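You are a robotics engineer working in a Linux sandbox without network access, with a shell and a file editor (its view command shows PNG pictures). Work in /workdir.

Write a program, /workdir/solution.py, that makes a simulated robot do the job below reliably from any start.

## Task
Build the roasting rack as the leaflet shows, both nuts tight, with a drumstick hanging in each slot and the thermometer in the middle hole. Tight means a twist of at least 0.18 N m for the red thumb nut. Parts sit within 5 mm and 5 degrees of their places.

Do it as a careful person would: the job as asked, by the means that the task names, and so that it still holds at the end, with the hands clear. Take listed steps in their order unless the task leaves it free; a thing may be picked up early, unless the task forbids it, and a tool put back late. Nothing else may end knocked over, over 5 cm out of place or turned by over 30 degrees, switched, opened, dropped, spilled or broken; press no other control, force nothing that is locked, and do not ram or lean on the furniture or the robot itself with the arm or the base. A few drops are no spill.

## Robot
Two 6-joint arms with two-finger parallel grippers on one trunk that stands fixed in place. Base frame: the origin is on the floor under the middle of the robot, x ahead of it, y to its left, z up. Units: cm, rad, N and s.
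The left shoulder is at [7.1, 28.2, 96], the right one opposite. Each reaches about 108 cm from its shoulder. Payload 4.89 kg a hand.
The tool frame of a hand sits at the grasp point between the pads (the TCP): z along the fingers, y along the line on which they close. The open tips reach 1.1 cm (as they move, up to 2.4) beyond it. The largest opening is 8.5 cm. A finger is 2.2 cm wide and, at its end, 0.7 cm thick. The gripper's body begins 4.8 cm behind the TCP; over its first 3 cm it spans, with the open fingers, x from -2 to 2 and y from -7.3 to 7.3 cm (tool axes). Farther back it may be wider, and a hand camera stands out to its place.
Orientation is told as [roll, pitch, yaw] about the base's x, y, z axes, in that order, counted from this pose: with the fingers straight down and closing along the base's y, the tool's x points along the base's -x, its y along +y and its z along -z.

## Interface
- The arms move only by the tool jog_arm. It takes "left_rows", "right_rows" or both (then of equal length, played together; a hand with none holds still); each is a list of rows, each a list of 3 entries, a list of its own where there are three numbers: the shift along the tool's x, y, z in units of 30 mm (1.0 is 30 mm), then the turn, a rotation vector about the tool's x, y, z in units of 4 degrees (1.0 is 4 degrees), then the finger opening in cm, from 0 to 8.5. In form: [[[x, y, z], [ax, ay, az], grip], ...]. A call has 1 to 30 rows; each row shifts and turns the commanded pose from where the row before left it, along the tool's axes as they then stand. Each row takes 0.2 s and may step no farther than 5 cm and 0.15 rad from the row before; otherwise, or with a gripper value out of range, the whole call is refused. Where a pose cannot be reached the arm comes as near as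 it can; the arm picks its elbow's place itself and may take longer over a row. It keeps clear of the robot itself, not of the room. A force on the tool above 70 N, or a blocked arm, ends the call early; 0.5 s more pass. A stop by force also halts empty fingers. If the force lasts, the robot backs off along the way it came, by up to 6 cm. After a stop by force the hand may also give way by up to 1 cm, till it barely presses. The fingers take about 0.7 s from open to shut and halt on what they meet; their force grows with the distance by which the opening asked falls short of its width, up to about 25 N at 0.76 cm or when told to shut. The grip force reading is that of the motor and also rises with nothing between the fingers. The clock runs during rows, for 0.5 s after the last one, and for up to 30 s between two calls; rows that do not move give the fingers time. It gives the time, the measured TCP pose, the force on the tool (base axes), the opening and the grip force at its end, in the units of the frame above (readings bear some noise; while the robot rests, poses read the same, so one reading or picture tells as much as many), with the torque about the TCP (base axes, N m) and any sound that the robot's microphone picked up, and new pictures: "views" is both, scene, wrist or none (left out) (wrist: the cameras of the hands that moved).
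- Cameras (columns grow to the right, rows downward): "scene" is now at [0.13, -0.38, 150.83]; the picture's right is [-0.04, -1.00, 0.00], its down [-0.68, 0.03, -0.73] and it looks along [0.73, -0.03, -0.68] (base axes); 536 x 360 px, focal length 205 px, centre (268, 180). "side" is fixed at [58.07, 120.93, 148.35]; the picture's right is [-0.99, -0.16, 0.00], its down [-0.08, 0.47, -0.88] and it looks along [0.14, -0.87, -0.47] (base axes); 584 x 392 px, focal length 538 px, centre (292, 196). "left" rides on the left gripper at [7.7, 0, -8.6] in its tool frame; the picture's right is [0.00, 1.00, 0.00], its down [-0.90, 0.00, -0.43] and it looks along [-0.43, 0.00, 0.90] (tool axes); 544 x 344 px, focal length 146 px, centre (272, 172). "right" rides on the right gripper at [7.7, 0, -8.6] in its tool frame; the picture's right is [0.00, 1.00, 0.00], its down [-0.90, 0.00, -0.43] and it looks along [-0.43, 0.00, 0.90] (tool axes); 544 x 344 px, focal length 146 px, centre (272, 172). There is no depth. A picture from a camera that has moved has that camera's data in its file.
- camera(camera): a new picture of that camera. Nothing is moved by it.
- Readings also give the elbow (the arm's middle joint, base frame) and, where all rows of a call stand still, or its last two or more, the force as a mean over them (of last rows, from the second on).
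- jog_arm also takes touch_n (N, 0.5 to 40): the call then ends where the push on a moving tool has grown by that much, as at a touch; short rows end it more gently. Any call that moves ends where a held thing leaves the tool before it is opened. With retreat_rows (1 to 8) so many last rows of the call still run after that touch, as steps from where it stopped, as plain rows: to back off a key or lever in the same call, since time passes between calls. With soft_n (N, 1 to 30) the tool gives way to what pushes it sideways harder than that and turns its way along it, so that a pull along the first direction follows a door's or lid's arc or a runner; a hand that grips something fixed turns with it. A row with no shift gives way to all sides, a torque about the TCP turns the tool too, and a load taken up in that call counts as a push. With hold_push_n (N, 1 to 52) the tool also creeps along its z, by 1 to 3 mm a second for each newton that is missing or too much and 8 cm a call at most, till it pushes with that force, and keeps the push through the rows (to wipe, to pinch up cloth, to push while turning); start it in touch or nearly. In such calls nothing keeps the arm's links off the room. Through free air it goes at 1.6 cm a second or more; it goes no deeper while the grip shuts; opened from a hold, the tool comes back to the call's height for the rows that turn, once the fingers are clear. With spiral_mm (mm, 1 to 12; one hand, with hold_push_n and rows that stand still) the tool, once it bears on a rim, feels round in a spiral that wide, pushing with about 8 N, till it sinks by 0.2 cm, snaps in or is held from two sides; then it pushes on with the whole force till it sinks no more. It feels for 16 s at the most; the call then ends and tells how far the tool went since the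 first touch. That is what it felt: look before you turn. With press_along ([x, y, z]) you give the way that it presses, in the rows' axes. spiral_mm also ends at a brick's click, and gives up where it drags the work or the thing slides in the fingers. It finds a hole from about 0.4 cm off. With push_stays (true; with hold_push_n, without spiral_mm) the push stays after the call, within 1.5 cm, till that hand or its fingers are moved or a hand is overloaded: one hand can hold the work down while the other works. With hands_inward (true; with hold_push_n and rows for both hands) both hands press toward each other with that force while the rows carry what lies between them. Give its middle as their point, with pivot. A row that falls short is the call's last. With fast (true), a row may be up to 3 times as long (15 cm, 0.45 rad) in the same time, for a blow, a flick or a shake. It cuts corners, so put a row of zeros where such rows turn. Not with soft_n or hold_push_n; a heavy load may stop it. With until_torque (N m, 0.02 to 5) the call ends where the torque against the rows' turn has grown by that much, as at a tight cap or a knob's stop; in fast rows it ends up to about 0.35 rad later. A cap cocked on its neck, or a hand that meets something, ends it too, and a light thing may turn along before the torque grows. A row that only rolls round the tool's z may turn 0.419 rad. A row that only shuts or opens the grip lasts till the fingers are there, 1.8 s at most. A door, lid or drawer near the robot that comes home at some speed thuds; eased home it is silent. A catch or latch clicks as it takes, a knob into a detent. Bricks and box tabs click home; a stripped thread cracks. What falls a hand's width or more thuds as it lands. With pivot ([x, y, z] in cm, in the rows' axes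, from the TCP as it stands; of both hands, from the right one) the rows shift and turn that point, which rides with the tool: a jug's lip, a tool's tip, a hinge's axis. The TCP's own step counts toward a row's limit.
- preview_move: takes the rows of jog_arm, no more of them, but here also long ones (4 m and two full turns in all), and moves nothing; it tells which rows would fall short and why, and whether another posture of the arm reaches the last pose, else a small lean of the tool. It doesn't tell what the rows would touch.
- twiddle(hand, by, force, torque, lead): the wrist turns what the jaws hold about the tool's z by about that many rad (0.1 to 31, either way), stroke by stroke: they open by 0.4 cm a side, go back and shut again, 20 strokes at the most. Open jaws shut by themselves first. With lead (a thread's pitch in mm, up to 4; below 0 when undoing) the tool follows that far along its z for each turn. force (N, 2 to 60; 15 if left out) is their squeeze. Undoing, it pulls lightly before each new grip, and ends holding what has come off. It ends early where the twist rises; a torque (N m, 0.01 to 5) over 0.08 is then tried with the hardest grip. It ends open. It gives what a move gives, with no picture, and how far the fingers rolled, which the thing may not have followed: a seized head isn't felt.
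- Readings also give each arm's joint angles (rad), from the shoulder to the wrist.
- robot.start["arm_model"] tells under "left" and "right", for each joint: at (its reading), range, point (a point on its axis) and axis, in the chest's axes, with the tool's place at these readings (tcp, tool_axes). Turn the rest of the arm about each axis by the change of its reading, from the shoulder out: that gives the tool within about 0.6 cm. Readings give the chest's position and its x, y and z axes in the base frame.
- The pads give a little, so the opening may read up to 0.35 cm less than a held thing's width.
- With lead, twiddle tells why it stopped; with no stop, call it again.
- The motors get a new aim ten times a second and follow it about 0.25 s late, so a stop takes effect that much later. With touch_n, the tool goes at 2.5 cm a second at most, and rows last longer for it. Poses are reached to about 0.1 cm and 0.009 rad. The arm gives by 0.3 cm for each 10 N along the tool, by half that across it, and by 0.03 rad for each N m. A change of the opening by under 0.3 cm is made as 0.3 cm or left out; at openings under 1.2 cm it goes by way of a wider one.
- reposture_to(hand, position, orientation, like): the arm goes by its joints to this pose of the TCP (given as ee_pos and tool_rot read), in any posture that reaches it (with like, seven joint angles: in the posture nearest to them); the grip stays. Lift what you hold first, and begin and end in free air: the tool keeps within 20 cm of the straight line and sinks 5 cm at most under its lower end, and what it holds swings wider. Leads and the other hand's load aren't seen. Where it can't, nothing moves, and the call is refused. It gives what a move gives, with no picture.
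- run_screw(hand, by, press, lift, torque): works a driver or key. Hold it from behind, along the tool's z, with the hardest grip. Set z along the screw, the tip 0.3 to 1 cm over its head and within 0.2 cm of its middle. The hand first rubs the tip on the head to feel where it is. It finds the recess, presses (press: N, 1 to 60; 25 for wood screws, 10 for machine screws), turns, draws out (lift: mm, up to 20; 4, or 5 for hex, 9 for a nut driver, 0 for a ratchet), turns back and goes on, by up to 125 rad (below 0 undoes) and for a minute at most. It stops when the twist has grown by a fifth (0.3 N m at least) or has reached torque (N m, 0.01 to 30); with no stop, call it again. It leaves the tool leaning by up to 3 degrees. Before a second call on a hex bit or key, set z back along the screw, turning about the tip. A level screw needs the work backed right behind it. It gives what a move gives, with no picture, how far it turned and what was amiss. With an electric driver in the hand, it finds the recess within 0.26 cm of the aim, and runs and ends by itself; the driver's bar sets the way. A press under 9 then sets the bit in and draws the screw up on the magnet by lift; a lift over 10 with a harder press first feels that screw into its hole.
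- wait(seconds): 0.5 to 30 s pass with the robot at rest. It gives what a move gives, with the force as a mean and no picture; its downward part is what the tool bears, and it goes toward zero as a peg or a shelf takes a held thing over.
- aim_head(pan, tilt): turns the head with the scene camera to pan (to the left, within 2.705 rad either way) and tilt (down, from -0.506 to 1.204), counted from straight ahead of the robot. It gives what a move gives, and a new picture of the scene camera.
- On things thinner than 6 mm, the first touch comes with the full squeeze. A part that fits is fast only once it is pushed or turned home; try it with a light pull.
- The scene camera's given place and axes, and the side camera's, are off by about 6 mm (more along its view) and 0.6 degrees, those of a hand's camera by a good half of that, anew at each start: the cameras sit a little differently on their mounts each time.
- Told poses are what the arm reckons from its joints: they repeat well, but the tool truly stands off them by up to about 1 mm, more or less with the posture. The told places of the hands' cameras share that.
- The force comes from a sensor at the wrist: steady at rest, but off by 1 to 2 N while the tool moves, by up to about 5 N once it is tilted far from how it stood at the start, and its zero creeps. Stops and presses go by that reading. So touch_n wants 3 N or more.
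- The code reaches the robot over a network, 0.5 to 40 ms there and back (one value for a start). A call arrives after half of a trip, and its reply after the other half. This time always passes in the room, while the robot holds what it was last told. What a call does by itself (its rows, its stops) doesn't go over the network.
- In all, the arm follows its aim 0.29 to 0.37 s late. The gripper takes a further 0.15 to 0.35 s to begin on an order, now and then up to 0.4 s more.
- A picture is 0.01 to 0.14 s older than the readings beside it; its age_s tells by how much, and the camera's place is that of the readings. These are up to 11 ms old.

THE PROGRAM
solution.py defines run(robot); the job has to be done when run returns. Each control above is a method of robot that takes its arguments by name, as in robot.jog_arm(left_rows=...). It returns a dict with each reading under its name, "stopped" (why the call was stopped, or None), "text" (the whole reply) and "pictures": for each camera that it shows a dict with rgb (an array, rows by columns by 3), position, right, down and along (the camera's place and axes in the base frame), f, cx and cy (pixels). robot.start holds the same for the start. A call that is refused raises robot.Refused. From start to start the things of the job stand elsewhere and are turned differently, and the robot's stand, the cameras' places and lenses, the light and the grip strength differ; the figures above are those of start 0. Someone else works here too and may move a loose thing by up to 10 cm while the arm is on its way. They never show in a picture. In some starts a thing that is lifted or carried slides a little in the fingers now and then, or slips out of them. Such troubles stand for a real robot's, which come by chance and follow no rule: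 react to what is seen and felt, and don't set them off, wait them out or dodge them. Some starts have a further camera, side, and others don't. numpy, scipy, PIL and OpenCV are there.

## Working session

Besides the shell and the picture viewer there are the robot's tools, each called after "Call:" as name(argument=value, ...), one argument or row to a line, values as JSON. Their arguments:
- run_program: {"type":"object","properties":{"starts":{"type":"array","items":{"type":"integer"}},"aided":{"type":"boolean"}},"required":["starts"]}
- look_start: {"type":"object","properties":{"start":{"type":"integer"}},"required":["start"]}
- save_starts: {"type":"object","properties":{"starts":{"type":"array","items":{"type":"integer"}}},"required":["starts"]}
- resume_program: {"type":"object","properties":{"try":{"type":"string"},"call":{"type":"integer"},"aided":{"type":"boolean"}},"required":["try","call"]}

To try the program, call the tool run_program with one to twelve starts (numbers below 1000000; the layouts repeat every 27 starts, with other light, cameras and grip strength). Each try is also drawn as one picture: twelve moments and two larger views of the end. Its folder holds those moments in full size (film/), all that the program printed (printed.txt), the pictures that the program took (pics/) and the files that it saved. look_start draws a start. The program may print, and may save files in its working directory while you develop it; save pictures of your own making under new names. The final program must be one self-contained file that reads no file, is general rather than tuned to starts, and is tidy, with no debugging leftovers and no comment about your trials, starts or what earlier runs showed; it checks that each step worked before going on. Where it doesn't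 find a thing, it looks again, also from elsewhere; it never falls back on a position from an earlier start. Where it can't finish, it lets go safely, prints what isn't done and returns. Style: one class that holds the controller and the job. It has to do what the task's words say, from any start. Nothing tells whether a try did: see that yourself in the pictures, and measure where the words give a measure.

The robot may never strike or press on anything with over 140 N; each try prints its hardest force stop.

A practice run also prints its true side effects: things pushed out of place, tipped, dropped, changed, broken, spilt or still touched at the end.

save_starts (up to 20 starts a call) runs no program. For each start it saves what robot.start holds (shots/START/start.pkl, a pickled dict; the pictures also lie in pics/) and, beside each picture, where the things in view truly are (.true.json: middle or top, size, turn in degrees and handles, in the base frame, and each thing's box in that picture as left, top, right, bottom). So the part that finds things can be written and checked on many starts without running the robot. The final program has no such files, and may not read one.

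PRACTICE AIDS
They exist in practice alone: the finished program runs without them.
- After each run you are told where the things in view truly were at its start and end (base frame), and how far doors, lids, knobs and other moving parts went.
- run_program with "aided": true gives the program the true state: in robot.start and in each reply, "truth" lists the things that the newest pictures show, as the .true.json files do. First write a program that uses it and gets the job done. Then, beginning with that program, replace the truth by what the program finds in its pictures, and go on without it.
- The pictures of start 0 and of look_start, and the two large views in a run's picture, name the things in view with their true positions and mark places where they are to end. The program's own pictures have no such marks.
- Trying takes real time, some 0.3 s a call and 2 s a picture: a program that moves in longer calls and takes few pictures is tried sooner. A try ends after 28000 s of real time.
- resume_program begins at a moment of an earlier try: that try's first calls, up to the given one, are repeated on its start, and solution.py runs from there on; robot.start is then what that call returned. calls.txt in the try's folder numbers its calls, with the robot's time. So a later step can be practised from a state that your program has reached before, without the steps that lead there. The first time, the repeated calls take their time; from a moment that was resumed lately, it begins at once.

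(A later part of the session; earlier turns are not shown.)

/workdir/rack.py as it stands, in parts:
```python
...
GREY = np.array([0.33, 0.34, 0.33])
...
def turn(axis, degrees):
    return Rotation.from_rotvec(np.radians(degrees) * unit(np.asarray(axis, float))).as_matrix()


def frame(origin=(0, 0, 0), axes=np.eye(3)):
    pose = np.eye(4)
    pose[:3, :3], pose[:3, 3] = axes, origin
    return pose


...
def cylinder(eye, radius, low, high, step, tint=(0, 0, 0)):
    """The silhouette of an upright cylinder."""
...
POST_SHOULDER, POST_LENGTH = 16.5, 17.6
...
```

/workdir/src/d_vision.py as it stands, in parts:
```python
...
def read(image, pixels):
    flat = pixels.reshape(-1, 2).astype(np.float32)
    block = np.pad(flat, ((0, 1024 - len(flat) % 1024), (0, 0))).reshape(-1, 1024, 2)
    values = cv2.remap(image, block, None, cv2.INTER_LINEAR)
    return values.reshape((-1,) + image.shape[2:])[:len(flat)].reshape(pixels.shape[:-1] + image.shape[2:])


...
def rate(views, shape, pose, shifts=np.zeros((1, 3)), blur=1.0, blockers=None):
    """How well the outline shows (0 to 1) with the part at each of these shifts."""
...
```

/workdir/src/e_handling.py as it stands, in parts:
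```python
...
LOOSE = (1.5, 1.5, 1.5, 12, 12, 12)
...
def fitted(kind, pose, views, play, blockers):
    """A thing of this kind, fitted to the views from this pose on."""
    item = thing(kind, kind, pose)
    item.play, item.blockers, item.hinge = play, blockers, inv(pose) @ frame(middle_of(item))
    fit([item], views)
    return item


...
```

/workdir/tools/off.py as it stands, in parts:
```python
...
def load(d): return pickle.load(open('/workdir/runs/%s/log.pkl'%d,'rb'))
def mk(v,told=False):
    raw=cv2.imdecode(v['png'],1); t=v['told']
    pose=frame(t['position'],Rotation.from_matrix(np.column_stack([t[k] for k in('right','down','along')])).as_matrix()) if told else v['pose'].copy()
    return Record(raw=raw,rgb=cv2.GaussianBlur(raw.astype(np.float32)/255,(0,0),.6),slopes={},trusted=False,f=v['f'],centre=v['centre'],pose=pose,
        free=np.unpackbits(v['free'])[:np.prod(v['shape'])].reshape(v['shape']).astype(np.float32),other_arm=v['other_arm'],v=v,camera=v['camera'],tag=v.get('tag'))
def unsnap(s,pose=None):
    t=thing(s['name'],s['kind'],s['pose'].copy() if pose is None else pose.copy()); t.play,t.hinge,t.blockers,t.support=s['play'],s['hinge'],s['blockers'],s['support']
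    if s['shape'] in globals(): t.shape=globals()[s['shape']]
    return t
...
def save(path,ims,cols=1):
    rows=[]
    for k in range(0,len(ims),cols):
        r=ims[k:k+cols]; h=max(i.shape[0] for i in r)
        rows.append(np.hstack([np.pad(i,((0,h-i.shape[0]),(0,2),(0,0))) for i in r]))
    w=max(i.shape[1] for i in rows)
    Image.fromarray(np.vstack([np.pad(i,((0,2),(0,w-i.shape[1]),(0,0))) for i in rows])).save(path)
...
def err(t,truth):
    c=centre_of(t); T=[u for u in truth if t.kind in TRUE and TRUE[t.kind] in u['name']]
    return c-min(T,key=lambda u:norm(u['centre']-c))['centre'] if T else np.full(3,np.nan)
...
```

```bash
cd /workdir && ls runs | wc -l; for f in runs/*/dev.txt; do grep -n -H -A4 "held thing left" $f | grep -E "held thing left|!!!| F[0-9]+| I[0-9]+|SLID" | cut -c1-150 | sed 's/the commanded pose.*//; s/  */ /g'; done | head -90
```

```text
90
runs/026_start2/dev.txt:141: 690.3 #242 jog_arm STOP stopped in row 1 (right hand): the held thing left the tool; 
runs/026_start26/dev.txt:146: 729.6 #260 jog_arm STOP stopped in row 1 (right hand): the held thing left the tool; 
runs/026_start26/dev.txt:193: 841.0 #340 jog_arm STOP stopped in row 1 (right hand): the held thing left the tool; 
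runs/026_start3/dev.txt:139: 687.2 #238 jog_arm STOP stopped in row 1 (right hand): the held thing left the tool; 
runs/026_start5/dev.txt:94: 227.3 #152 jog_arm STOP stopped in row 3 (right hand): the held thing left the tool; 
runs/026_start5/dev.txt-95- 228.4 !!! the nut 1 slipped out of the fingers
runs/026_start5/dev.txt:233: 925.3 #424 jog_arm STOP stopped in row 6 (right hand): the held thing left the tool; 
runs/028_start3/dev.txt:267: 953.2 #426 jog_arm STOP stopped in row 1 (left hand): the held thing left the tool; 
runs/028_start5/dev.txt:132: 490.8 #219 jog_arm STOP stopped in row 16 (left hand): the held thing left the tool; 
runs/028_start5/dev.txt-133- 494.5 !!! the nut 2 slipped out of the fingers
runs/029_start106/dev.txt:316:1074.4 #524 jog_arm STOP stopped in row 1 (left hand): the held thing left the tool; 
runs/029_start113/dev.txt:176: 886.1 #317 jog_arm STOP stopped in row 1 (right hand): the held thing left the tool; 
runs/029_start113/dev.txt:180: 901.2 #330 jog_arm STOP stopped in row 1 (right hand): the held thing left the tool; 
runs/029_start113/dev.txt:209: 964.1 #373 jog_arm STOP stopped in row 1 (right hand): the held thing left the tool; 
runs/029_start113/dev.txt:210: 966.2 #374 jog_arm STOP stopped in row 1 (right hand): the held thing left the tool; 
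runs/029_start113/dev.txt:212: 972.0 #379 jog_arm STOP stopped in row 1 (right hand): the held thing left the tool; 
runs/029_start113/dev.txt:273:1106.6 #481 jog_arm STOP stopped in row 1 (left hand): the held thing left the tool; 
runs/029_start113/dev.txt:304:1176.7 #534 jog_arm STOP stopped in row 1 (left hand): the held thing left the tool; 
runs/029_start114/dev.txt:140: 628.8 #256 jog_arm STOP stopped in row 16 (left hand): the held thing left the tool; 
runs/029_start114/dev.txt-141- 632.6 !!! the nut 2 slipped out of the fingers
runs/029_start22/dev.txt:345:1384.7 #613 jog_arm STOP stopped in row 1 (left hand): the held thing left the tool; 
runs/029_start22/dev.txt:404:1517.1 #708 jog_arm STOP stopped in row 1 (left hand): the held thing left the tool; 
runs/029_start8/dev.txt:93: 238.4 #156 jog_arm STOP stopped in row 5 (right hand): the held thing left the tool; 
runs/029_start8/dev.txt-94- 239.9 !!! the nut 2 slipped out of the fingers
runs/029_start8/dev.txt:247: 947.3 #425 jog_arm STOP stopped in row 1 (left hand): the held thing left the tool; 
runs/030_start112/dev.txt:171: 752.4 #284 jog_arm STOP stopped in row 1 (right hand): the held thing left the tool; 
runs/030_start112/dev.txt:268: 959.2 #434 jog_arm STOP stopped in row 1 (left hand): the held thing left the tool; 
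runs/030_start114/dev.txt:183: 859.7 #307 jog_arm STOP stopped in row 1 (right hand): the held thing left the tool; 
runs/030_start114/dev.txt:246: 993.7 #396 jog_arm STOP stopped in row 13 (right hand): the held thing left the tool; 
runs/030_start114/dev.txt:279:1058.4 #449 jog_arm STOP stopped in row 1 (left hand): the held thing left the tool; 
runs/030_start115/dev.txt:179: 800.5 #303 jog_arm STOP stopped in row 1 (right hand): the held thing left the tool; 
runs/030_start115/dev.txt:269: 997.9 #439 jog_arm STOP stopped in row 1 (left hand): the held thing left the tool; 
runs/030_start115/dev.txt:271:1004.1 #444 jog_arm STOP stopped in row 1 (left hand): the held thing left the tool; 
runs/030_start117/dev.txt:268: 999.9 #429 jog_arm STOP stopped in row 1 (left hand): the held thing left the tool; 
runs/030_start117/dev.txt:271:1012.3 #439 jog_arm STOP stopped in row 1 (left hand): the held thing left the tool; 
runs/030_start117/dev.txt:332:1137.7 #532 jog_arm STOP stopped in row 1 (left hand): the held thing left the tool; 
runs/030_start131/dev.txt:167: 755.4 #279 jog_arm STOP stopped in row 1 (right hand): the held thing left the tool; 
runs/030_start131/dev.txt:198: 825.0 #326 jog_arm STOP stopped in row 1 (right hand): the held thing left the tool; 
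runs/030_start131/dev.txt:199: 827.0 #327 jog_arm STOP stopped in row 1 (right hand): the held thing left the tool; 
runs/030_start131/dev.txt:201: 832.8 #332 jog_arm STOP stopped in row 1 (right hand): the held thing left the tool; 
runs/030_start131/dev.txt:261: 960.4 #422 jog_arm STOP stopped in row 1 (left hand): the held thing left the tool; 
runs/032_start134/dev.txt:98: 317.3 #191 jog_arm STOP stopped in row 12 (right hand): the held thing left the tool; 
runs/032_start134/dev.txt-99- 320.3 !!! the nut 1 slipped out of the fingers
runs/032_start134/dev.txt:321:1408.3 #633 jog_arm STOP stopped in row 1 (left hand): the held thing left the tool; 
runs/032_start5/dev.txt:83: 271.8 #174 jog_arm STOP stopped in row 5 (right hand): the held thing left the tool; 
runs/032_start5/dev.txt-84- 273.1 !!! the rail slipped out of the fingers
runs/032_start5/dev.txt:239:1439.3 #602 jog_arm STOP stopped in row 1 (right hand): the held thing left the tool; 
runs/032_start5/dev.txt:342:1809.8 #811 jog_arm STOP stopped in row 1 (left hand): the held thing left the tool; 
```

```bash
cd /workdir; cat tools/mv.py; cat tools/off.py
```

```text
"mv.py run size M.. [full] [nodots] [only=k]: overlays of logged measurements into v/a.png"
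exec(open('/workdir/tools/off.py').read())
L=load(sys.argv[1]); ims=[]; o=[a for a in sys.argv[3:] if not a.isdigit()]; n=0
only=[int(a[5:]) for a in o if a.startswith('only=')]
for m in [a for a in sys.argv[3:] if a.isdigit()]:
    e=L['log'][int(m)]; P=[unsnap(s) for k,s in enumerate(e['after']) if not only or k in only]; n=max(n,len(e['views']))
    for i in e['views']: ims.append(overlay(mk(L['views'][i]),P,int(sys.argv[2]),(0,0,544,344) if 'full' in o else None,dots='nodots' not in o))
save('/workdir/v/a.png',ims,max(1,1150//int(sys.argv[2])))
"offline replay helpers; exec after building"
import sys,glob,pickle,time,numpy as np,cv2
from PIL import Image
for _f in sorted(glob.glob('/workdir/src/[a-z]_*.py')): exec(compile(open(_f).read(),_f,'exec'))
np.set_printoptions(precision=2,suppress=True,linewidth=170)
def load(d): return pickle.load(open('/workdir/runs/%s/log.pkl'%d,'rb'))
def mk(v,told=False):
    raw=cv2.imdecode(v['png'],1); t=v['told']
    pose=frame(t['position'],Rotation.from_matrix(np.column_stack([t[k] for k in('right','down','along')])).as_matrix()) if told else v['pose'].copy()
    return Record(raw=raw,rgb=cv2.GaussianBlur(raw.astype(np.float32)/255,(0,0),.6),slopes={},trusted=False,f=v['f'],centre=v['centre'],pose=pose,
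        free=np.unpackbits(v['free'])[:np.prod(v['shape'])].reshape(v['shape']).astype(np.float32),other_arm=v['other_arm'],v=v,camera=v['camera'],tag=v.get('tag'))
def unsnap(s,pose=None):
    t=thing(s['name'],s['kind'],s['pose'].copy() if pose is None else pose.copy()); t.play,t.hinge,t.blockers,t.support=s['play'],s['hinge'],s['blockers'],s['support']
    if s['shape'] in globals(): t.shape=globals()[s['shape']]
    return t
def rv(T): return np.r_[T[:3,3],np.degrees(Rotation.from_matrix(T[:3,:3]).as_rotvec())]
def overlay(v,parts,s=4,box=None,pad=12,dots=True):
    px=[draw(v,p.shape,p.pose,p.blockers)[1] for p in parts]; a=np.vstack(px+[project(v,np.array([middle_of(p) for p in parts]))[0]]) if px else None
    H,W=v.raw.shape[:2]
    l,t,r,b=box or (int(np.clip(a[:,0].min()-pad,0,W-20)),int(np.clip(a[:,1].min()-pad,0,H-20)),int(np.clip(a[:,0].max()+pad,20,W)),int(np.clip(a[:,1].max()+pad,20,H)))
    if s>20: s=min(10,s/max(r-l,b-t))
    im=cv2.resize(v.raw[t:b,l:r],None,fx=s,fy=s,interpolation=cv2.INTER_CUBIC)
    for a in px*dots:
        for q,f in zip(a,read(v.free,a)):
            cv2.circle(im,tuple(np.round(np.clip((q-(l,t)+.5)*s-.5,-9999,9999)).astype(int).tolist()),1 if s>1.5 else 0,(0,255,0) if f>.9 else (255,0,255),-1)
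    return im
def save(path,ims,cols=1):
    rows=[]
    for k in range(0,len(ims),cols):
        r=ims[k:k+cols]; h=max(i.shape[0] for i in r)
        rows.append(np.hstack([np.pad(i,((0,h-i.shape[0]),(0,2),(0,0))) for i in r]))
    w=max(i.shape[1] for i in rows)
    Image.fromarray(np.vstack([np.pad(i,((0,2),(0,w-i.shape[1]),(0,0))) for i in rows])).save(path)
TRUE={'post':'post','rail':'rail','nut':'nut','drumstick':'drum','thermometer':'thermo','pan':'pan','tray':'tray'}
def centre_of(t):
    return at(t.pose,{'post':(0,0,8.8),'rail':(-.12,0,-.2),'nut':(0,0,.8),'thermometer':(0,0,-2.75),'pan':(.27,0,-1.8),'tray':(0,0,.95)}.get(t.kind,(0,0,0)))
def err(t,truth):
    c=centre_of(t); T=[u for u in truth if t.kind in TRUE and TRUE[t.kind] in u['name']]
    return c-min(T,key=lambda u:norm(u['centre']-c))['centre'] if T else np.full(3,np.nan)
def plane(v,T,ar,br,s,g=1):
    u=np.arange(ar[0],ar[1],np.sign(ar[1]-ar[0])/s); w=np.arange(br[0],br[1],np.sign(br[1]-br[0])/s)
    P=at(T,np.stack([*np.meshgrid(u,w),np.zeros((len(w),len(u)))],-1)); px=project(v,P)[0].astype(np.float32)
    im=cv2.remap(v.raw,px,None,cv2.INTER_CUBIC).copy()
    if g:
        for k in np.arange(np.ceil(min(ar)/g)*g,max(ar),g):
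            x=min(int(round(abs(k-ar[0])*s)),im.shape[1]-1); im[::6,x]=(0,255,0); cv2.putText(im,'%g'%k,(x+1,10),0,.35,(255,255,0))
        for k in np.arange(np.ceil(min(br)/g)*g,max(br),g):
            y=min(int(round(abs(k-br[0])*s)),im.shape[0]-1); im[y,::6]=(0,255,0); cv2.putText(im,'%g'%k,(1,y-1),0,.35,(255,255,0))
    return im
def job():
    return RackBuilder(Record(start={},Refused=KeyError))
```

```bash
cd /workdir && sed -n 326,355p runs/032_start134/dev.txt | cut -c1-170 | sed 's/  */ /g'; python tools/mv.py 032_start134 570 93 95 full
```

```text
1435.2 S89 rail sup 0.35 at [88.5 10.99 92.51] lean 1.0/0 E[-0. 0.19 0.01]
1435.2 M90 drumstick 5 sup 0.39 at [82.43 13.81 88.9 ] lean 5.8/6 E[0.03 0.11 0.1 ] mv 0.24
1435.2 M90 rail sup 0.40 at [88.51 11.02 92.46] lean 0.8/0 E[ 0.01 0.22 -0.04] mv 0.05
1438.8 S91 rail sup 0.35 at [88.52 11.04 92.46] lean 0.8/0 E[ 0.02 0.24 -0.04]
1438.8 M92 drumstick 5 sup 0.39 at [83.03 13.86 88.79] lean 5.2/6 E[-0.07 0.06 0.09] mv 0.04
1438.8 M92 rail sup 0.41 at [88.51 11.04 92.46] lean 0.7/0 E[ 0.01 0.24 -0.04] mv 0.01
1440.3 #656 feel left
1443.9 -> False short [ 0. -0.02 -0.02] p [85.93, 13.85, 86.64] F [-1.3, 0.5, -4.5] T [-0.11, -0.59, -0.11] gap 4.04/4.7
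1446.1 S93 rail sup 0.38 at [88.54 11.01 92.46] lean 0.7/0 E[ 0.04 0.21 -0.04]
1446.1 M94 drumstick 5 sup 0.32 at [87.26 13.94 88.81] lean 4.1/6 E[-0.04 0.14 0.11] mv 0.02
1446.1 #661 feel left
1449.1 -> True short [-0.09 -0.01 -0.44] p [85.82, 13.84, 85.86] F [-1.0, 0.5, -2.6] T [-0.09, -0.53, -0.11] gap 4.04/4.7
1449.1 #662 release left drumstick 5
1453.3 #665 nudge left drumstick 5 the drumstick in slot 4
1461.4 #669 feel left
1464.8 -> False short [ 0.01 -0.06 -0.14] p [84.19, 14.03, 94.86] F [-1.2, 0.7, -3.3] T [-0.11, -0.52, -0.14] gap 0.0/19.8
1466.5 #671 inspect left drumstick 5 the drumstick in slot 4
1468.6 S95 rail sup 0.32 at [88.79 12.16 92.46] lean 0.7/0 E[ 0.29 1.36 -0.04]
1468.6 M96 drumstick 5 sup 0.45 at [87.44 13.84 87.81] lean 1.0/0 E[-0.16 0.04 0.01] mv 0.19
1469.9 #676 feel left
1473.6 -> False short [-0.01 -0.02 -0.01] p [84.46, 15.14, 94.73] F [-0.8, 1.2, -3.6] T [-0.13, -0.55, -0.21] gap 0.0/19.5
1475.5 #678 inspect left drumstick 5 the drumstick in slot 4
1477.6 S97 rail sup 0.45 at [88.65 10.93 92.46] lean 0.7/0 E[ 0.15 0.13 -0.04]
1477.6 M98 drumstick 5 sup 0.28 at [88.1 14.85 87.62] lean 1.9/0 E[ 0.5 1.05 -0.18] mv 0.32
1478.9 #683 feel left
1482.5 -> False short [-0.01 -0.07 -0. ] p [84.3, 13.94, 94.72] F [-1.8, 0.5, -3.3] T [-0.13, -0.58, -0.15] gap 0.0/14.2
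1484.4 #685 inspect left drumstick 5 the drumstick in slot 4
1486.5 S99 rail sup 0.44 at [88.77 10.98 92.46] lean 0.7/0 E[ 0.27 0.18 -0.04]
1486.5 M100 drumstick 5 sup 0.45 at [87.47 13.8 87.82] lean 0.9/0 E[-0.23 -0. 0.02] mv 0.25
1486.5 #689 install the drumstick in slot 5
```

View /workdir/v/a.png

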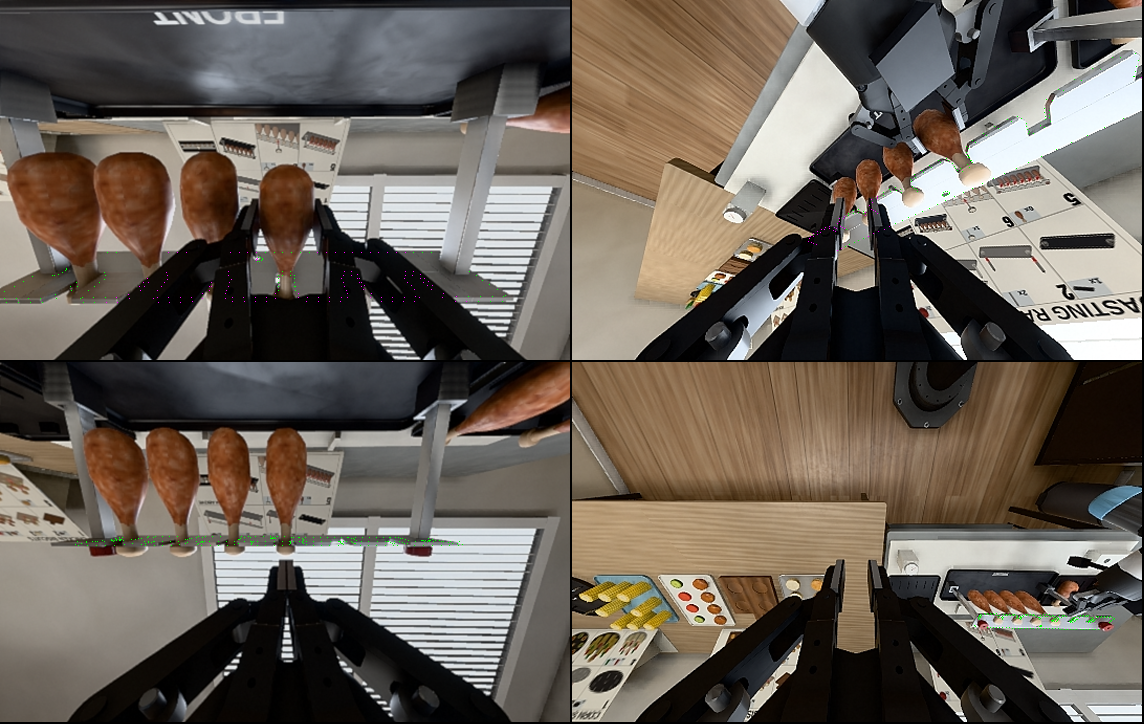

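```bash
cd /workdir && cat src/d_vision.py src/b_shapes.py
```

```text
GLOW = 0.5                          # pixels by which a whole outline may seem too wide or too narrow


def project(view, points):
    local = (points - view.pose[:3, 3]) @ view.pose[:3, :3]
    depth = np.maximum(local[..., 2], 0.1)
    return view.centre + view.f * local[..., :2] / depth[..., None], depth


def cast(view, pixels, height):
    """Where the rays through these pixels meet a level plane."""
    flat = (np.asarray(pixels, float) - view.centre) / view.f
    rays = np.concatenate([flat, np.ones_like(flat[..., :1])], -1) @ view.pose[:3, :3].T
    return at(view.pose) + rays * (height - view.pose[2, 3]) / rays[..., 2:]


def read(image, pixels):
    flat = pixels.reshape(-1, 2).astype(np.float32)
    block = np.pad(flat, ((0, 1024 - len(flat) % 1024), (0, 0))).reshape(-1, 1024, 2)
    values = cv2.remap(image, block, None, cv2.INTER_LINEAR)
    return values.reshape((-1,) + image.shape[2:])[:len(flat)].reshape(pixels.shape[:-1] + image.shape[2:])


def draw(view, shape, pose, blockers=None):
    """The outline of a part as one view has it: places, pixels, outward normals, tints."""
    outline = shape(at(inv(pose), at(view.pose)))
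    if blockers is not None:
        outline = outline[~hidden(at(view.pose), at(pose, outline[:, :3]), np.vstack([blockers, view.other_arm]))]
    points = at(pose, outline[:, :3])
    pixels = project(view, points)[0]
    along, outward = (project(view, points + 0.01 * outline[:, k:k + 3] @ pose[:3, :3].T)[0] - pixels
                      for k in (3, 6))
    normals = unit(along[:, ::-1] * (1, -1))
    normals *= np.where(np.sum(normals * outward, 1) < 0, -1, 1)[:, None]
    return points, pixels, normals, outline[:, 9:]


def coloured(view, pixels, hue):
    """Which pixels are in this range of hue (0 is red, 1 yellow), and which show the room at all."""
    colour, free = read(view.rgb, pixels), read(view.free, pixels) > 0.9
    red, green, blue = np.moveaxis(colour, -1, 0)
    yellow = (green - blue) / np.maximum(red - blue, 0.01)
    return free & (colour @ RED > 0.25 * (red + 0.05)) & (hue[0] < yellow) & (yellow < hue[1]), free


def filling(views, part, hue=(-0.5, 0.4)):
    """The share of a red part's outline that has its colour just inside, and not just outside."""
    agreeing, count = 0, 0
    for view in views:
        _, pixels, normals, tint = draw(view, part.shape, part.pose, part.blockers)
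        inside, _ = coloured(view, pixels - 1.5 * normals, hue)
        outside, free = coloured(view, pixels + 1.2 * normals, hue)
        free &= tint[:, 0] > 0
        agreeing, count = agreeing + np.sum(free & inside & ~outside), count + free.sum()
    return agreeing / max(count, 1)


def contrast(slope, tint):
    """The strength of an edge, from the colour's slope along its outward normal."""
    signed = np.maximum(-np.sum(slope * tint, -1), 0)
    return np.where(tint.any(-1), signed, np.sqrt(np.mean(slope ** 2, -1)))


def rate(views, shape, pose, shifts=np.zeros((1, 3)), blur=1.0, blockers=None):
    """How well the outline shows (0 to 1) with the part at each of these shifts."""
    total, count, everything = np.zeros(len(shifts)), np.zeros(len(shifts)), 0
    for view in views:
        if blur not in view.slopes:
            soft = cv2.GaussianBlur(view.rgb, (0, 0), blur)
            view.slopes[blur] = [cv2.Scharr(soft, -1, *d) * (blur / 32) for d in ((1, 0), (0, 1))]
        points, _, normals, tint = draw(view, shape, pose, blockers)
        if not len(points):
            continue
        everything += len(points)
        nx, ny = normals[:, :1].astype(np.float32), normals[:, 1:].astype(np.float32)
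        for first in range(0, len(shifts), 500):
            batch = slice(first, first + 500)
            pixels = project(view, points + shifts[batch, None])[0]
            gx, gy = (read(s, pixels) for s in view.slopes[blur])
            across = contrast(gx * nx + gy * ny, tint.astype(np.float32))
            edge = np.maximum(across - 2.5 * np.sqrt(np.mean((gx * ny - gy * nx) ** 2, -1)) - 0.001, 0)
            free = read(view.free, pixels)
            total[batch] += np.sum(free * edge / (edge + 0.008), 1)
            count[batch] += np.sum(free, 1)
    return total / np.maximum(count, 0.4 * everything + 1)


def edge_offsets(view, pixels, normals, tint, width):
    """For each sample, how far along its normal the likeliest edge lies, and its weight."""
    steps = np.arange(-2 * width - 1.5, 2 * width + 1.6, 0.5)
    spots = pixels[:, None] + steps[:, None] * normals[:, None]
    along = normals[:, None, ::-1] * (1, -1)
    colour = sum(read(view.rgb, spots + k * along) for k in (-1, 0, 1)) / 3
    strength = contrast(colour[:, 2:] - colour[:, :-2], tint[:, None])
    before, here, after = strength[:, :-2], strength[:, 1:-1], strength[:, 2:]
    bend = np.minimum(before + after - 2 * here, -1e-9)
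    place = steps[2:-2] + np.clip(0.25 * (before - after) / bend, -0.25, 0.25)
    firm = np.maximum(here - 0.008, 0)
    weight = ((here >= before) & (here > after)) * firm / (firm + 0.04) * np.exp(-0.5 * (place / width) ** 2)
    best = np.arange(len(pixels)), weight.argmax(1)
    return place[best], weight[best]


def fit(parts, views, widths=(3, 2, 2, 1.4, 1, 1, 0.7, 0.7), mount=None):
    """Moves each part (shape, pose, play) till its outline lies on the edges in the views.

    Play is how far the pose may be off along and about the axes of the part's hinge, in cm
    and degrees. Given a mount's play, the place of the views' camera is fitted as well, and
    its correction returned. Each part gets a support (0 to 1) that tells how well it shows.
    """
    plays = np.ravel([p.play for p in parts] + [np.zeros(6) if mount is None else mount])
    scale = np.maximum(plays, 1e-5) * np.tile([1, 1, 1] + [np.pi / 180] * 3, len(parts) + 1)
    starts, cameras = [p.pose for p in parts], [v.pose for v in views]
    state = np.zeros(len(scale))
    for width in widths:
        normal, pull = np.diag(scale ** -2), -state / scale ** 2
        for k, part in enumerate(parts):
            found, wanted = 0.0, 0
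            for view in views:
                points, pixels, normals, tint = draw(view, part.shape, part.pose, part.blockers)
                depth = project(view, points)[1]
                usable = (read(view.free, pixels) > 0.9) & (depth > 2)
                if usable.sum() < 3:
                    continue
                points, pixels, normals, tint, depth = (a[usable] for a in (points, pixels, normals, tint, depth))
                offset, weight = edge_offsets(view, pixels, normals, tint, width)
                found, wanted = found + weight.sum(), wanted + len(weight)
                lever = np.column_stack([view.f * normals, -np.sum(normals * (pixels - view.centre), 1)])
                slope = lever / depth[:, None] @ view.pose[:3, :3].T
                rows = np.zeros((len(points), len(scale)))
                for column, pose, sign in ((6 * k, part.pose @ part.hinge, 1), (6 * len(parts), view.pose, -1)):
                    rows[:, column:column + 3] = sign * slope @ pose[:3, :3]
                    rows[:, column + 3:column + 6] = sign * np.cross(points - at(pose), slope) @ pose[:3, :3]
                weight = weight / (1 + weight.sum() / 20) / (0.4 * max(width, 1)) ** 2
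                weighted = weight[:, None] * (rows - weight @ rows / (weight.sum() + GLOW ** -2))
                normal += weighted.T @ rows
                pull += weighted.T @ offset
            part.support = found / max(wanted, 12)
        state += np.linalg.solve(normal, pull)
        for k, part in enumerate(parts):
            part.pose = starts[k] @ part.hinge @ twist(state[6 * k:6 * k + 6]) @ inv(part.hinge)
        for view, camera in zip(views, cameras):
            view.pose = camera @ twist(state[-6:])
    return twist(state[-6:])


def mask_fingers(view, tool, gap):
    inner, tip = gap / 2 - 0.1, finger_reach(gap) + 0.1
    finger = np.array([(1.1, inner, tip), (1.1, inner + 1, tip), (1.1, inner + 1.5, tip - 0.8),
                       (1.1, inner + 1.6, tip - 3.5), (1.1, inner + 3.3, tip - 4.1), (1.1, inner + 3.7, tip - 5),
                       (1.1, 7.7, -7.5), (1.1, 0, -7.5), (1.1, 0, -4.8), (1.1, 0.6 * inner - 0.2, -4.8),
                       (-1.1, inner, tip - 4), (-1.1, inner, tip)])
    for side in (-1, 1):
        corners = project(view, at(tool, finger * (1, side, 1)))[0]
        cv2.fillPoly(view.free, [np.round(corners).astype(np.int32)], 0)


# An outline is an array with a row for each sample of an edge: its place, its direction,
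# the way outward, and a tint. The tint is the colour in which the inside exceeds the
# outside; zero accepts any contrast.

def samples(points, along, outward, tint=(0, 0, 0)):
    return np.hstack([np.broadcast_to(np.asarray(a, float), np.shape(points))
                      for a in (points, along, outward, tint)]).reshape(-1, 12)


def line(a, b, outward, step, tint=(0, 0, 0)):
    a, b = np.asarray(a, float), np.asarray(b, float)
    count = max(1, int(round(norm(b - a) / step)))
    share = (np.arange(count)[:, None] + 1.0) / (count + 1.0)
    return samples(a + share * (b - a), unit(b - a), outward, tint)


def circle(centre, radius, count, tint=(0, 0, 0)):
    angle = 2 * np.pi * (np.arange(count) + 0.5) / count
    outward = np.stack([np.cos(angle), np.sin(angle), 0 * angle], 1)
    return samples(centre + radius * outward, np.cross(Z, outward), outward, tint)


def rectangle(half_x, half_y, centre=(0, 0)):
    return np.array([(-1, -1), (1, -1), (1, 1), (-1, 1)]) * (half_x, half_y) + centre


def face(corners, height, step, tint=(0, 0, 0)):
    ring = np.column_stack([corners, np.full(len(corners), height)])
    return np.vstack([line(a, b, unit(np.cross(b - a, Z)), step, tint)
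                      for a, b in zip(ring, np.roll(ring, -1, 0))])


def against_background(eye, rim, way):
    """What belongs to the silhouette of an upper (way 1) or lower (way -1) rim."""
    side_seen = np.sum((eye - rim[:, :3]) * rim[:, 6:9], 1) > 0
    rim[:, 8] = way
    return rim[side_seen != (way * (eye[2] - rim[:, 2]) > 0)]


def prism(eye, corners, low, high, step, upright_step, tint=(0, 0, 0)):
    """The silhouette of an upright prism; its corners run anticlockwise."""
    edges = [against_background(eye, face(corners, z, step, tint), way) for z, way in ((high, 1), (low, -1))]
    ring = np.column_stack([corners, np.zeros(len(corners))])
    normals = unit(np.cross(np.roll(ring, -1, 0) - ring, Z))
    seen = np.sum((eye - ring) * normals, 1) > 0
    for k in np.flatnonzero(seen != np.roll(seen, 1)):
        edges.append(line(ring[k] + low * Z, ring[k] + high * Z, normals[k] + normals[k - 1], upright_step, tint))
    return np.vstack(edges)


def cylinder(eye, radius, low, high, step, tint=(0, 0, 0)):
    """The silhouette of an upright cylinder."""
    count = max(10, int(6.3 * radius / step))
    edges = [against_background(eye, circle(z * Z, radius, count, tint), way) for z, way in ((high, 1), (low, -1))]
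    distance = np.hypot(eye[0], eye[1])
    if distance > 1.2 * radius:
        for side in (-1, 1):
            outward = turn(Z, side * np.degrees(np.arccos(radius / distance))) @ unit(eye * (1, 1, 0))
            edges.append(line(radius * outward + low * Z, radius * outward + high * Z, outward, step, tint))
    return np.vstack(edges)


def beside(eye, outline, radius, height):
    """The samples that show beside a level disc."""
    way = eye - outline[:, :3]
    return outline[norm(outline[:, :2] + way[:, :2] * (height - outline[:, 2:3]) / way[:, 2:], axis=1) > radius]


def lathe(eye, profile, step, tint=(0, 0, 0)):
    """The silhouette of a smooth body of revolution; the profile lists (height, radius)."""
    profile = np.asarray(profile, float)
    length = np.r_[0, np.cumsum(norm(np.diff(profile, axis=0), axis=1))]
    where = np.linspace(0, length[-1], int(length[-1] / 0.05))
    height, radius = (cv2.GaussianBlur(np.interp(where, length, c)[:, None], (1, 0), 0, sigmaY=3,
                                       borderType=cv2.BORDER_REPLICATE)[:, 0] for c in profile.T)
    out, up = unit(np.stack([np.gradient(height), -np.gradient(radius)], 1)).T
    cosine = (out * radius - up * (eye[2] - height)) / (out * np.hypot(eye[0], eye[1]) + 1e-9)
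    edges, grazing = [np.zeros((0, 12))], np.abs(cosine) < 1
    for side in (-1, 1):
        angle = np.arctan2(eye[1], eye[0]) + side * np.arccos(cosine[grazing])
        radial = np.stack([np.cos(angle), np.sin(angle), 0 * angle], 1)
        points = radial * radius[grazing, None] + height[grazing, None] * Z
        normals = radial * out[grazing, None] + up[grazing, None] * Z
        run = np.cumsum(norm(np.diff(points, axis=0, prepend=points[:1]), axis=1))
        keep = np.unique(run // step, return_index=True)[1]
        edges.append(samples(points, unit(np.cross(normals, eye - points)), normals, tint)[keep])
    return np.vstack(edges)
```

```bash
cd /workdir && python tools/mv.py 032_start115 380 23 nodots && cp v/a.png v/b.png && python tools/mv.py 032_start128 380 19 nodots && python -c "
from PIL import Image
a=Image.open('/workdir/v/b.png');b=Image.open('/workdir/v/a.png');c=Image.new('RGB',(max(a.width,b.width),a.height+b.height));c.paste(a,(0,0));c.paste(b,(0,a.height));c.save('/workdir/v/a.png')"
```

```text
(no output)
```

View /workdir/v/a.png

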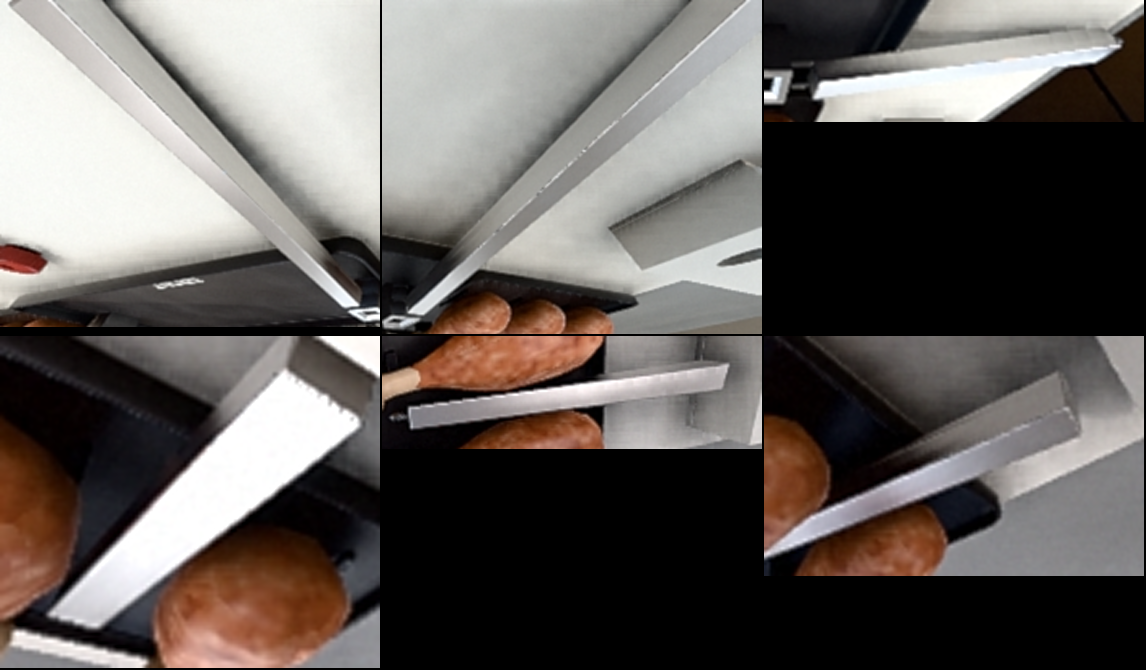

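```bash
cd /workdir && cat > /tmp/p1.py <<'E'
exec(open('/workdir/tools/off.py').read())
def stud(eye,tint=(0,0,0)):
    s=cylinder(eye,0.27,POST_SHOULDER+.2,POST_LENGTH,0.15,tint); return s[s[:,2]>POST_SHOULDER+.3]
for run in ('032_start115','032_start128'):
    L=load(run); good=None
    for k,e in enumerate(L['log']):
        if (e.get('identify') or e.get('fallen')) and e['after'] and e['after'][0]['kind']=='post':
            V=[mk(L['views'][i]) for i in e['views']]; T=[u for v in V for u in v.v['truth']]
            p=unsnap(max(e['after'],key=lambda s:s['support']))
            rev=p.pose@frame(8.25*Z,turn(Y,180))@frame(-8.25*Z)
            out=[]
            for pose in (p.pose,rev):
                g=fitted('post',pose,V,LOOSE,p.blockers)
                out.append((norm(err(g,T)),g.support,rate(V,stud,g.pose,blockers=p.blockers)[0],[round(rate([v],stud,g.pose,blockers=p.blockers)[0],2) for v in V],rate(V,lambda e:stud(e,-GREY),g.pose,blockers=p.blockers)[0]))
            print(run,k,'I' if e.get('identify') else 'F')
            for o in sorted(out): print('   err %.2f sup %.2f stud %.2f'%o[:3],np.array(o[3]),'dark %.2f'%o[4])
E
python /tmp/p1.py; cat tools/simfall.py; cat tools/sim.py | head -90
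```

```text
032_start115 22 F
   err 0.39 sup 0.47 stud 0.13 [0.39 0.06 0.11 0.04 0.05 0.  ] dark 0.06
   err 1.30 sup 0.51 stud 0.22 [0.1  0.27 0.27 0.17 0.26 0.  ] dark 0.21
032_start115 23 I
   err 0.09 sup 0.53 stud 0.15 [0.   0.   0.19] dark 0.00
   err 1.11 sup 0.50 stud 0.31 [0.27 0.26 0.46] dark 0.06
032_start128 18 F
   err 0.27 sup 0.65 stud 0.13 [0.1  0.1  0.14 0.23 0.26 0.01] dark 0.03
   err 1.27 sup 0.66 stud 0.30 [0.   0.34 0.33 0.   0.   0.  ] dark 0.29
032_start128 19 I
   err 0.18 sup 0.52 stud 0.51 [0.37 0.66 0.  ] dark 0.00
   err 1.18 sup 0.52 stud 0.21 [0.   0.17 0.27] dark 0.13
032_start128 22 F
   err 0.32 sup 0.65 stud 0.14 [0.1  0.18 0.17 0.14 0.17 0.08] dark 0.03
   err 1.24 sup 0.67 stud 0.29 [0.   0.32 0.28 0.2  0.   0.  ] dark 0.29
032_start128 23 I
   err 0.16 sup 0.52 stud 0.48 [0.37 0.59 0.  ] dark 0.00
   err 1.18 sup 0.50 stud 0.13 [0.   0.05 0.24] dark 0.10
032_start128 25 F
   err 0.31 sup 0.66 stud 0.13 [0.1  0.17 0.09 0.25 0.22 0.  ] dark 0.01
   err 1.26 sup 0.67 stud 0.27 [0.   0.31 0.27 0.13 0.   0.  ] dark 0.26
032_start128 26 I
   err 0.17 sup 0.52 stud 0.51 [0.42 0.6  0.  ] dark 0.00
   err 1.17 sup 0.52 stud 0.22 [0.   0.17 0.3 ] dark 0.10
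032_start128 29 F
   err 0.30 sup 0.66 stud 0.11 [0.1  0.18 0.04 0.14 0.26 0.  ] dark 0.02
   err 1.22 sup 0.65 stud 0.26 [0.   0.31 0.27 0.09 0.   0.  ] dark 0.26
032_start128 30 I
   err 0.17 sup 0.44 stud 0.29 [0.05 0.52 0.  ] dark 0.03
   err 1.16 sup 0.43 stud 0.14 [0.   0.14 0.15] dark 0.06
032_start128 32 F
   err 0.28 sup 0.68 stud 0.14 [0.1  0.18 0.08 0.3  0.17 0.  ] dark 0.00
   err 1.27 sup 0.68 stud 0.26 [0.   0.31 0.27 0.04 0.   0.  ] dark 0.26
032_start128 33 I
   err 0.16 sup 0.51 stud 0.54 [0.43 0.66 0.  ] dark 0.00
   err 1.16 sup 0.50 stud 0.17 [0.   0.15 0.19] dark 0.06
032_start128 35 F
   err 0.29 sup 0.65 stud 0.13 [0.09 0.19 0.13 0.19 0.18 0.05] dark 0.03
   err 1.28 sup 0.66 stud 0.32 [0.   0.34 0.31 0.31 0.   0.  ] dark 0.30
032_start128 36 I
   err 0.18 sup 0.53 stud 0.43 [0.29 0.57 0.  ] dark 0.00
   err 1.17 sup 0.53 stud 0.23 [0.   0.21 0.26] dark 0.10
"simfall.py kind layout n: a part of that kind lies at random places; can the planner still fit it?"
import sys
ARGS=sys.argv[1:]; sys.argv=sys.argv[:1]
exec(open('/workdir/tools/sim.py').read().split("if __name__")[0])
kind,n,count=ARGS[0],int(ARGS[1]),int(ARGS[2]); rng=np.random.default_rng(int(ARGS[3]) if len(ARGS)>3 else 0)
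for trial in range(count):
    s=Sim(n); s.take_stock(); seats=list(s.seats()); mine=[k for k,x in enumerate(seats) if x.kind==kind]; k=rng.choice(mine)
    for seat in seats[:k]:
        side=np.sign(seat.final()[1,3]-s.pan.pose[1,3]); p=max([p for p in s.parts(seat.kind) if not p.seated],key=lambda p:side*p.pose[1,3]); p.pose,p.seated=seat.final(),True
    free=[p for p in s.parts(kind) if not p.seated]; p=free[0]
    for q in free[1:]: s.things=[t for t in s.things if t is not q]
    F=KINDS[kind].fallen
    while True:
        pose=F[0] if kind=='nut' and rng.random()<.5 else F[rng.integers(len(F))]
        p.pose=s.board.pose@shifted(pose,(rng.uniform(-17,9),rng.uniform(-30,30),0))
        if clearance(as_balls(placed(SOLIDS[kind],p.pose)),s.solids(p,s.board))>.2: break
    where='%s rel %s axis %s'%(seats[k].name,middle_of(p)-at(s.pan.pose),p.pose[:3,2]); t=time.time()
    try: s.install(seats[k]); r='ok'
    except RuntimeError as e: r='FAIL %s'%e
    print(where,r,'stops',sum('put down' in l for l in s.out),'cpu %.0f low %.2f'%(time.time()-t,s.low[0]),[l for l in s.out if 'UNR' in l][:1] or '',flush=True)
"sim.py layouts..: kinematic stand-in for the robot, to test the planner"
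exec(open('/workdir/tools/off.py').read())
import json,traceback
def layout(n):
    T=[]
    for f in glob.glob('/workdir/shots/%d/pics/*.true.json'%n):
        for u in json.load(open(f))['things']:
            if not any(u['name']==w['name'] and norm(np.subtract(u['centre'],w['centre']))<1 for w in T): T.append(u)
    return T
class Sim(RackBuilder):
    def __init__(s,n,verbose=0,noise=0):
        r={'time':0}
        for h in SIDE: r.update({h+'_ee_pos':at(PARK[h]),h+'_tool_rot':[0,0,0],h+'_finger_gap':8.5,h+'_grasp_force':0,h+'_wrist_force':[0,0,0],h+'_torque':[0,0,0]})
        super().__init__(Record(start=r,Refused=KeyError)); s.n=n; s.v=verbose; s.out=[]; s.target=None; s.low=(9,''); s.step=''; s.rng=np.random.default_rng(n+noise); s.noise=noise
    def take_stock(s):
        T=layout(s.n); c=[u['centre'] for u in T if 'rail' in u['name']][0]; x,y=round(c[0]-.1)-12.5,c[1]
        s.pan=thing('pan','pan',frame((x-.27,y,79))); s.board=thing('board','board',frame((x-1.5,y,75.4))); s.things+=[s.board,thing('stands','stands',s.board.pose),s.pan]
        s.things+=[thing(h+' socket','socket',s.pan.pose@frame(d*POST_SPAN*Y)) for h,d in SIDE.items()]
        for t in s.things[2:]: t.seated=True
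        s.things+=[thing('tray','tray',frame((x+2.5,y+d*33.4,75.4))) for d in(1,-1)]
        s.things+=[thing('post %d'%k,'post',s.board.pose@frame(p)) for k,p in enumerate(POST_HOLES)]+[thing('rail','rail',s.board.pose@frame(RAIL_REST)),thing('thermometer','thermometer',s.board.pose@frame(PROBE_REST))]
        s.things+=[thing('drumstick %d'%k,'drumstick',frame((x+2.5,y+d,77.9),turn(Y,90))) for k,d in enumerate((40,33.4,26.8,-26.8,-33.4,-40))]
        N=[u for u in T if 'nut' in u['name']]; assert len(N)==2,N
        for k,u in enumerate(N): s.things.append(thing('nut %d'%k,'nut',frame(u['centre'],turn(Z,(u['yaw']%180+90) if u['tilt']>45 else 0)@turn(Y,90*(u['tilt']>45)))@frame(-.8*Z)))
        if s.noise:
            for t in s.things: t.pose=shifted(t.pose,s.rng.normal(0,.08,3)*(1,1,.5))
    def say(s,*a):
        s.out.append(' '.join(map(str,a)))
        if s.v: print(s.out[-1])
    def call(s,control,**a):
        r=s.reading; r['stopped']=None
        if control=='twiddle': r['fingers rolled']=37
        for h in SIDE:
            if h+'_rows' in a:
                P=[s.tool(h)]
                for sh,tu,g in a[h+'_rows']: P.append(P[-1]@frame(np.multiply(sh,3),Rotation.from_rotvec(np.radians(tu)*4).as_matrix()))
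                P=np.array(P); r['time']+=.2*len(P)+.3
                gap=max(g,KINDS[s.target.kind].width) if s.target and (s.held[h] or norm(middle_of(s.target)-at(P[-1]))<(4 if s.target.kind!='rail' else 7)) else g
                sp,ro,_=posture(h,P)
                if sp.min()<0 or abs(ro).max()>3.1: s.say('   UNREACHABLE',s.step,h,at(P[-1]),'%.1f %.1f'%(sp.min(),abs(ro).max()))
                else:
                    room=s.room(h,P,gap,s.target,other_arm=False).min()
                    if room>-9 and room<s.low[0]: s.low=(room,s.step+' '+'/'.join(f.name for f in traceback.extract_stack()[-5:-2])+' '+h+' '+s.who(h,P,gap))
                r[h+'_ee_pos']=at(P[-1]); r[h+'_tool_rot']=Rotation.from_matrix(P[-1][:3,:3]@DOWNWARD).as_euler('xyz'); r[h+'_finger_gap']=gap; r[h+'_grasp_force']=5*(g<gap)
        for h,p in s.held.items():
            if p: p.pose=s.tool(h)@p.grip
        return 'torque asked' if control=='twiddle' else None
    def who(s,h,P,gap):
        B=np.concatenate([carried(hand_balls(gap),P),posture(h,P)[2]],1); T=[t for t in s.things if t is not s.target]
        c=[clearance(B,placed(SOLIDS[t.kind],t.pose)) for t in T]; k=int(np.argmin([x.min() for x in c])); i=c[k].argmin()
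        b=clearance(B[i][:,None],placed(SOLIDS[T[k].kind],T[k].pose)).argmin(); n=len(hand_balls(gap))
        return '%s ball %s row %d/%d'%(T[k].name,hand_balls(gap)[b] if b<n else 'arm%d'%(b-n),i,len(P))
    def look(s,c): return Record(pose=s.tool(c)@CAMERA)
    def measure(s,*a,**k): return True
    def track_rack(s,*a): pass
    def observe(s,*a): return True
    def make_up_slide(s,*a): return False
    def feel(s,h,goal,force,step=.3):
        way=at(goal)-at(s.tool(h)); s.jog(h,between(s.tool(h),shifted(goal,-unit(way)*{10:.3,6:.3,4:.3,3:.1,5:.2*bool(s.held[h])}[force]),1,.05)); return True
    def start_thread(s,h,goal):
        s.move(h,goal); f=min(ROLL_LIMIT-.3-posture(h,s.tool(h)[None])[1][0],3.5); n=s.held[h]
        s.jog(h,[n.pose@frame(axes=turn(Z,-np.degrees(r)))@inv(n.grip) for r in np.arange(0,f,.14)]); return True
    def take(s,h,part,g):
        s.target=part; T=part.pose@g; s.say('  take',h,part.name,middle_of(part),'along',T[:3,2],'spare %.1f roll %.1f'%tuple(x[0] for x in posture(h,T[None])[:2]),'room %.2f'%s.room(h,T[None],KINDS[part.kind].opening,part,other_arm=False)[0])
        return super().take(h,part,g)
    def put_down(s,h,rest): s.say('  put down',at(rest)); super().put_down(h,rest)
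    def align(s,h,seat):
        T=super().align(h,seat); s.say('  put ',h,'along',T[:3,2],'spare %.1f roll %.1f'%tuple(x[0] for x in posture(h,T[None])[:2]),'room %.2f'%s.room(h,T[None],KINDS[seat.kind].release,s.target,other_arm=False)[0],'watcher',np.round(at(s.tool(OTHER[h])@CAMERA)-(seat.points()[0] if len(seat.points()) else 0))); return T
    def install(s,seat):
        s.step=seat.name; s.say(seat.name); s.place(s.fetch(seat),seat)
is_plausible=lambda *a:True
def simulate(n,v=0,noise=0):
    s=Sim(n,v,noise); t=time.time(); s.take_stock(); bad=''
    try:
        for seat in s.seats(): s.install(seat)
        s.stand_clear()
    except RuntimeError as e: bad='FAIL %s: %s %s'%(s.step,e,[f.name for f in traceback.extract_tb(e.__traceback__)][2:]); s.exc=e
    print(n,at(s.pan.pose)[:2],'%.0fs cpu %.0f'%(s.reading['time'],time.time()-t),'low %.2f %s'%s.low,'relays',sum('put down' in l for l in s.out),[l for l in s.out if 'UNR' in l][:1] or '',bad,flush=True); return s
if __name__=='__main__':
    for n in [a for a in sys.argv[1:] if a.isdigit()]: simulate(int(n),'-v' in sys.argv,'-n' in sys.argv)
```

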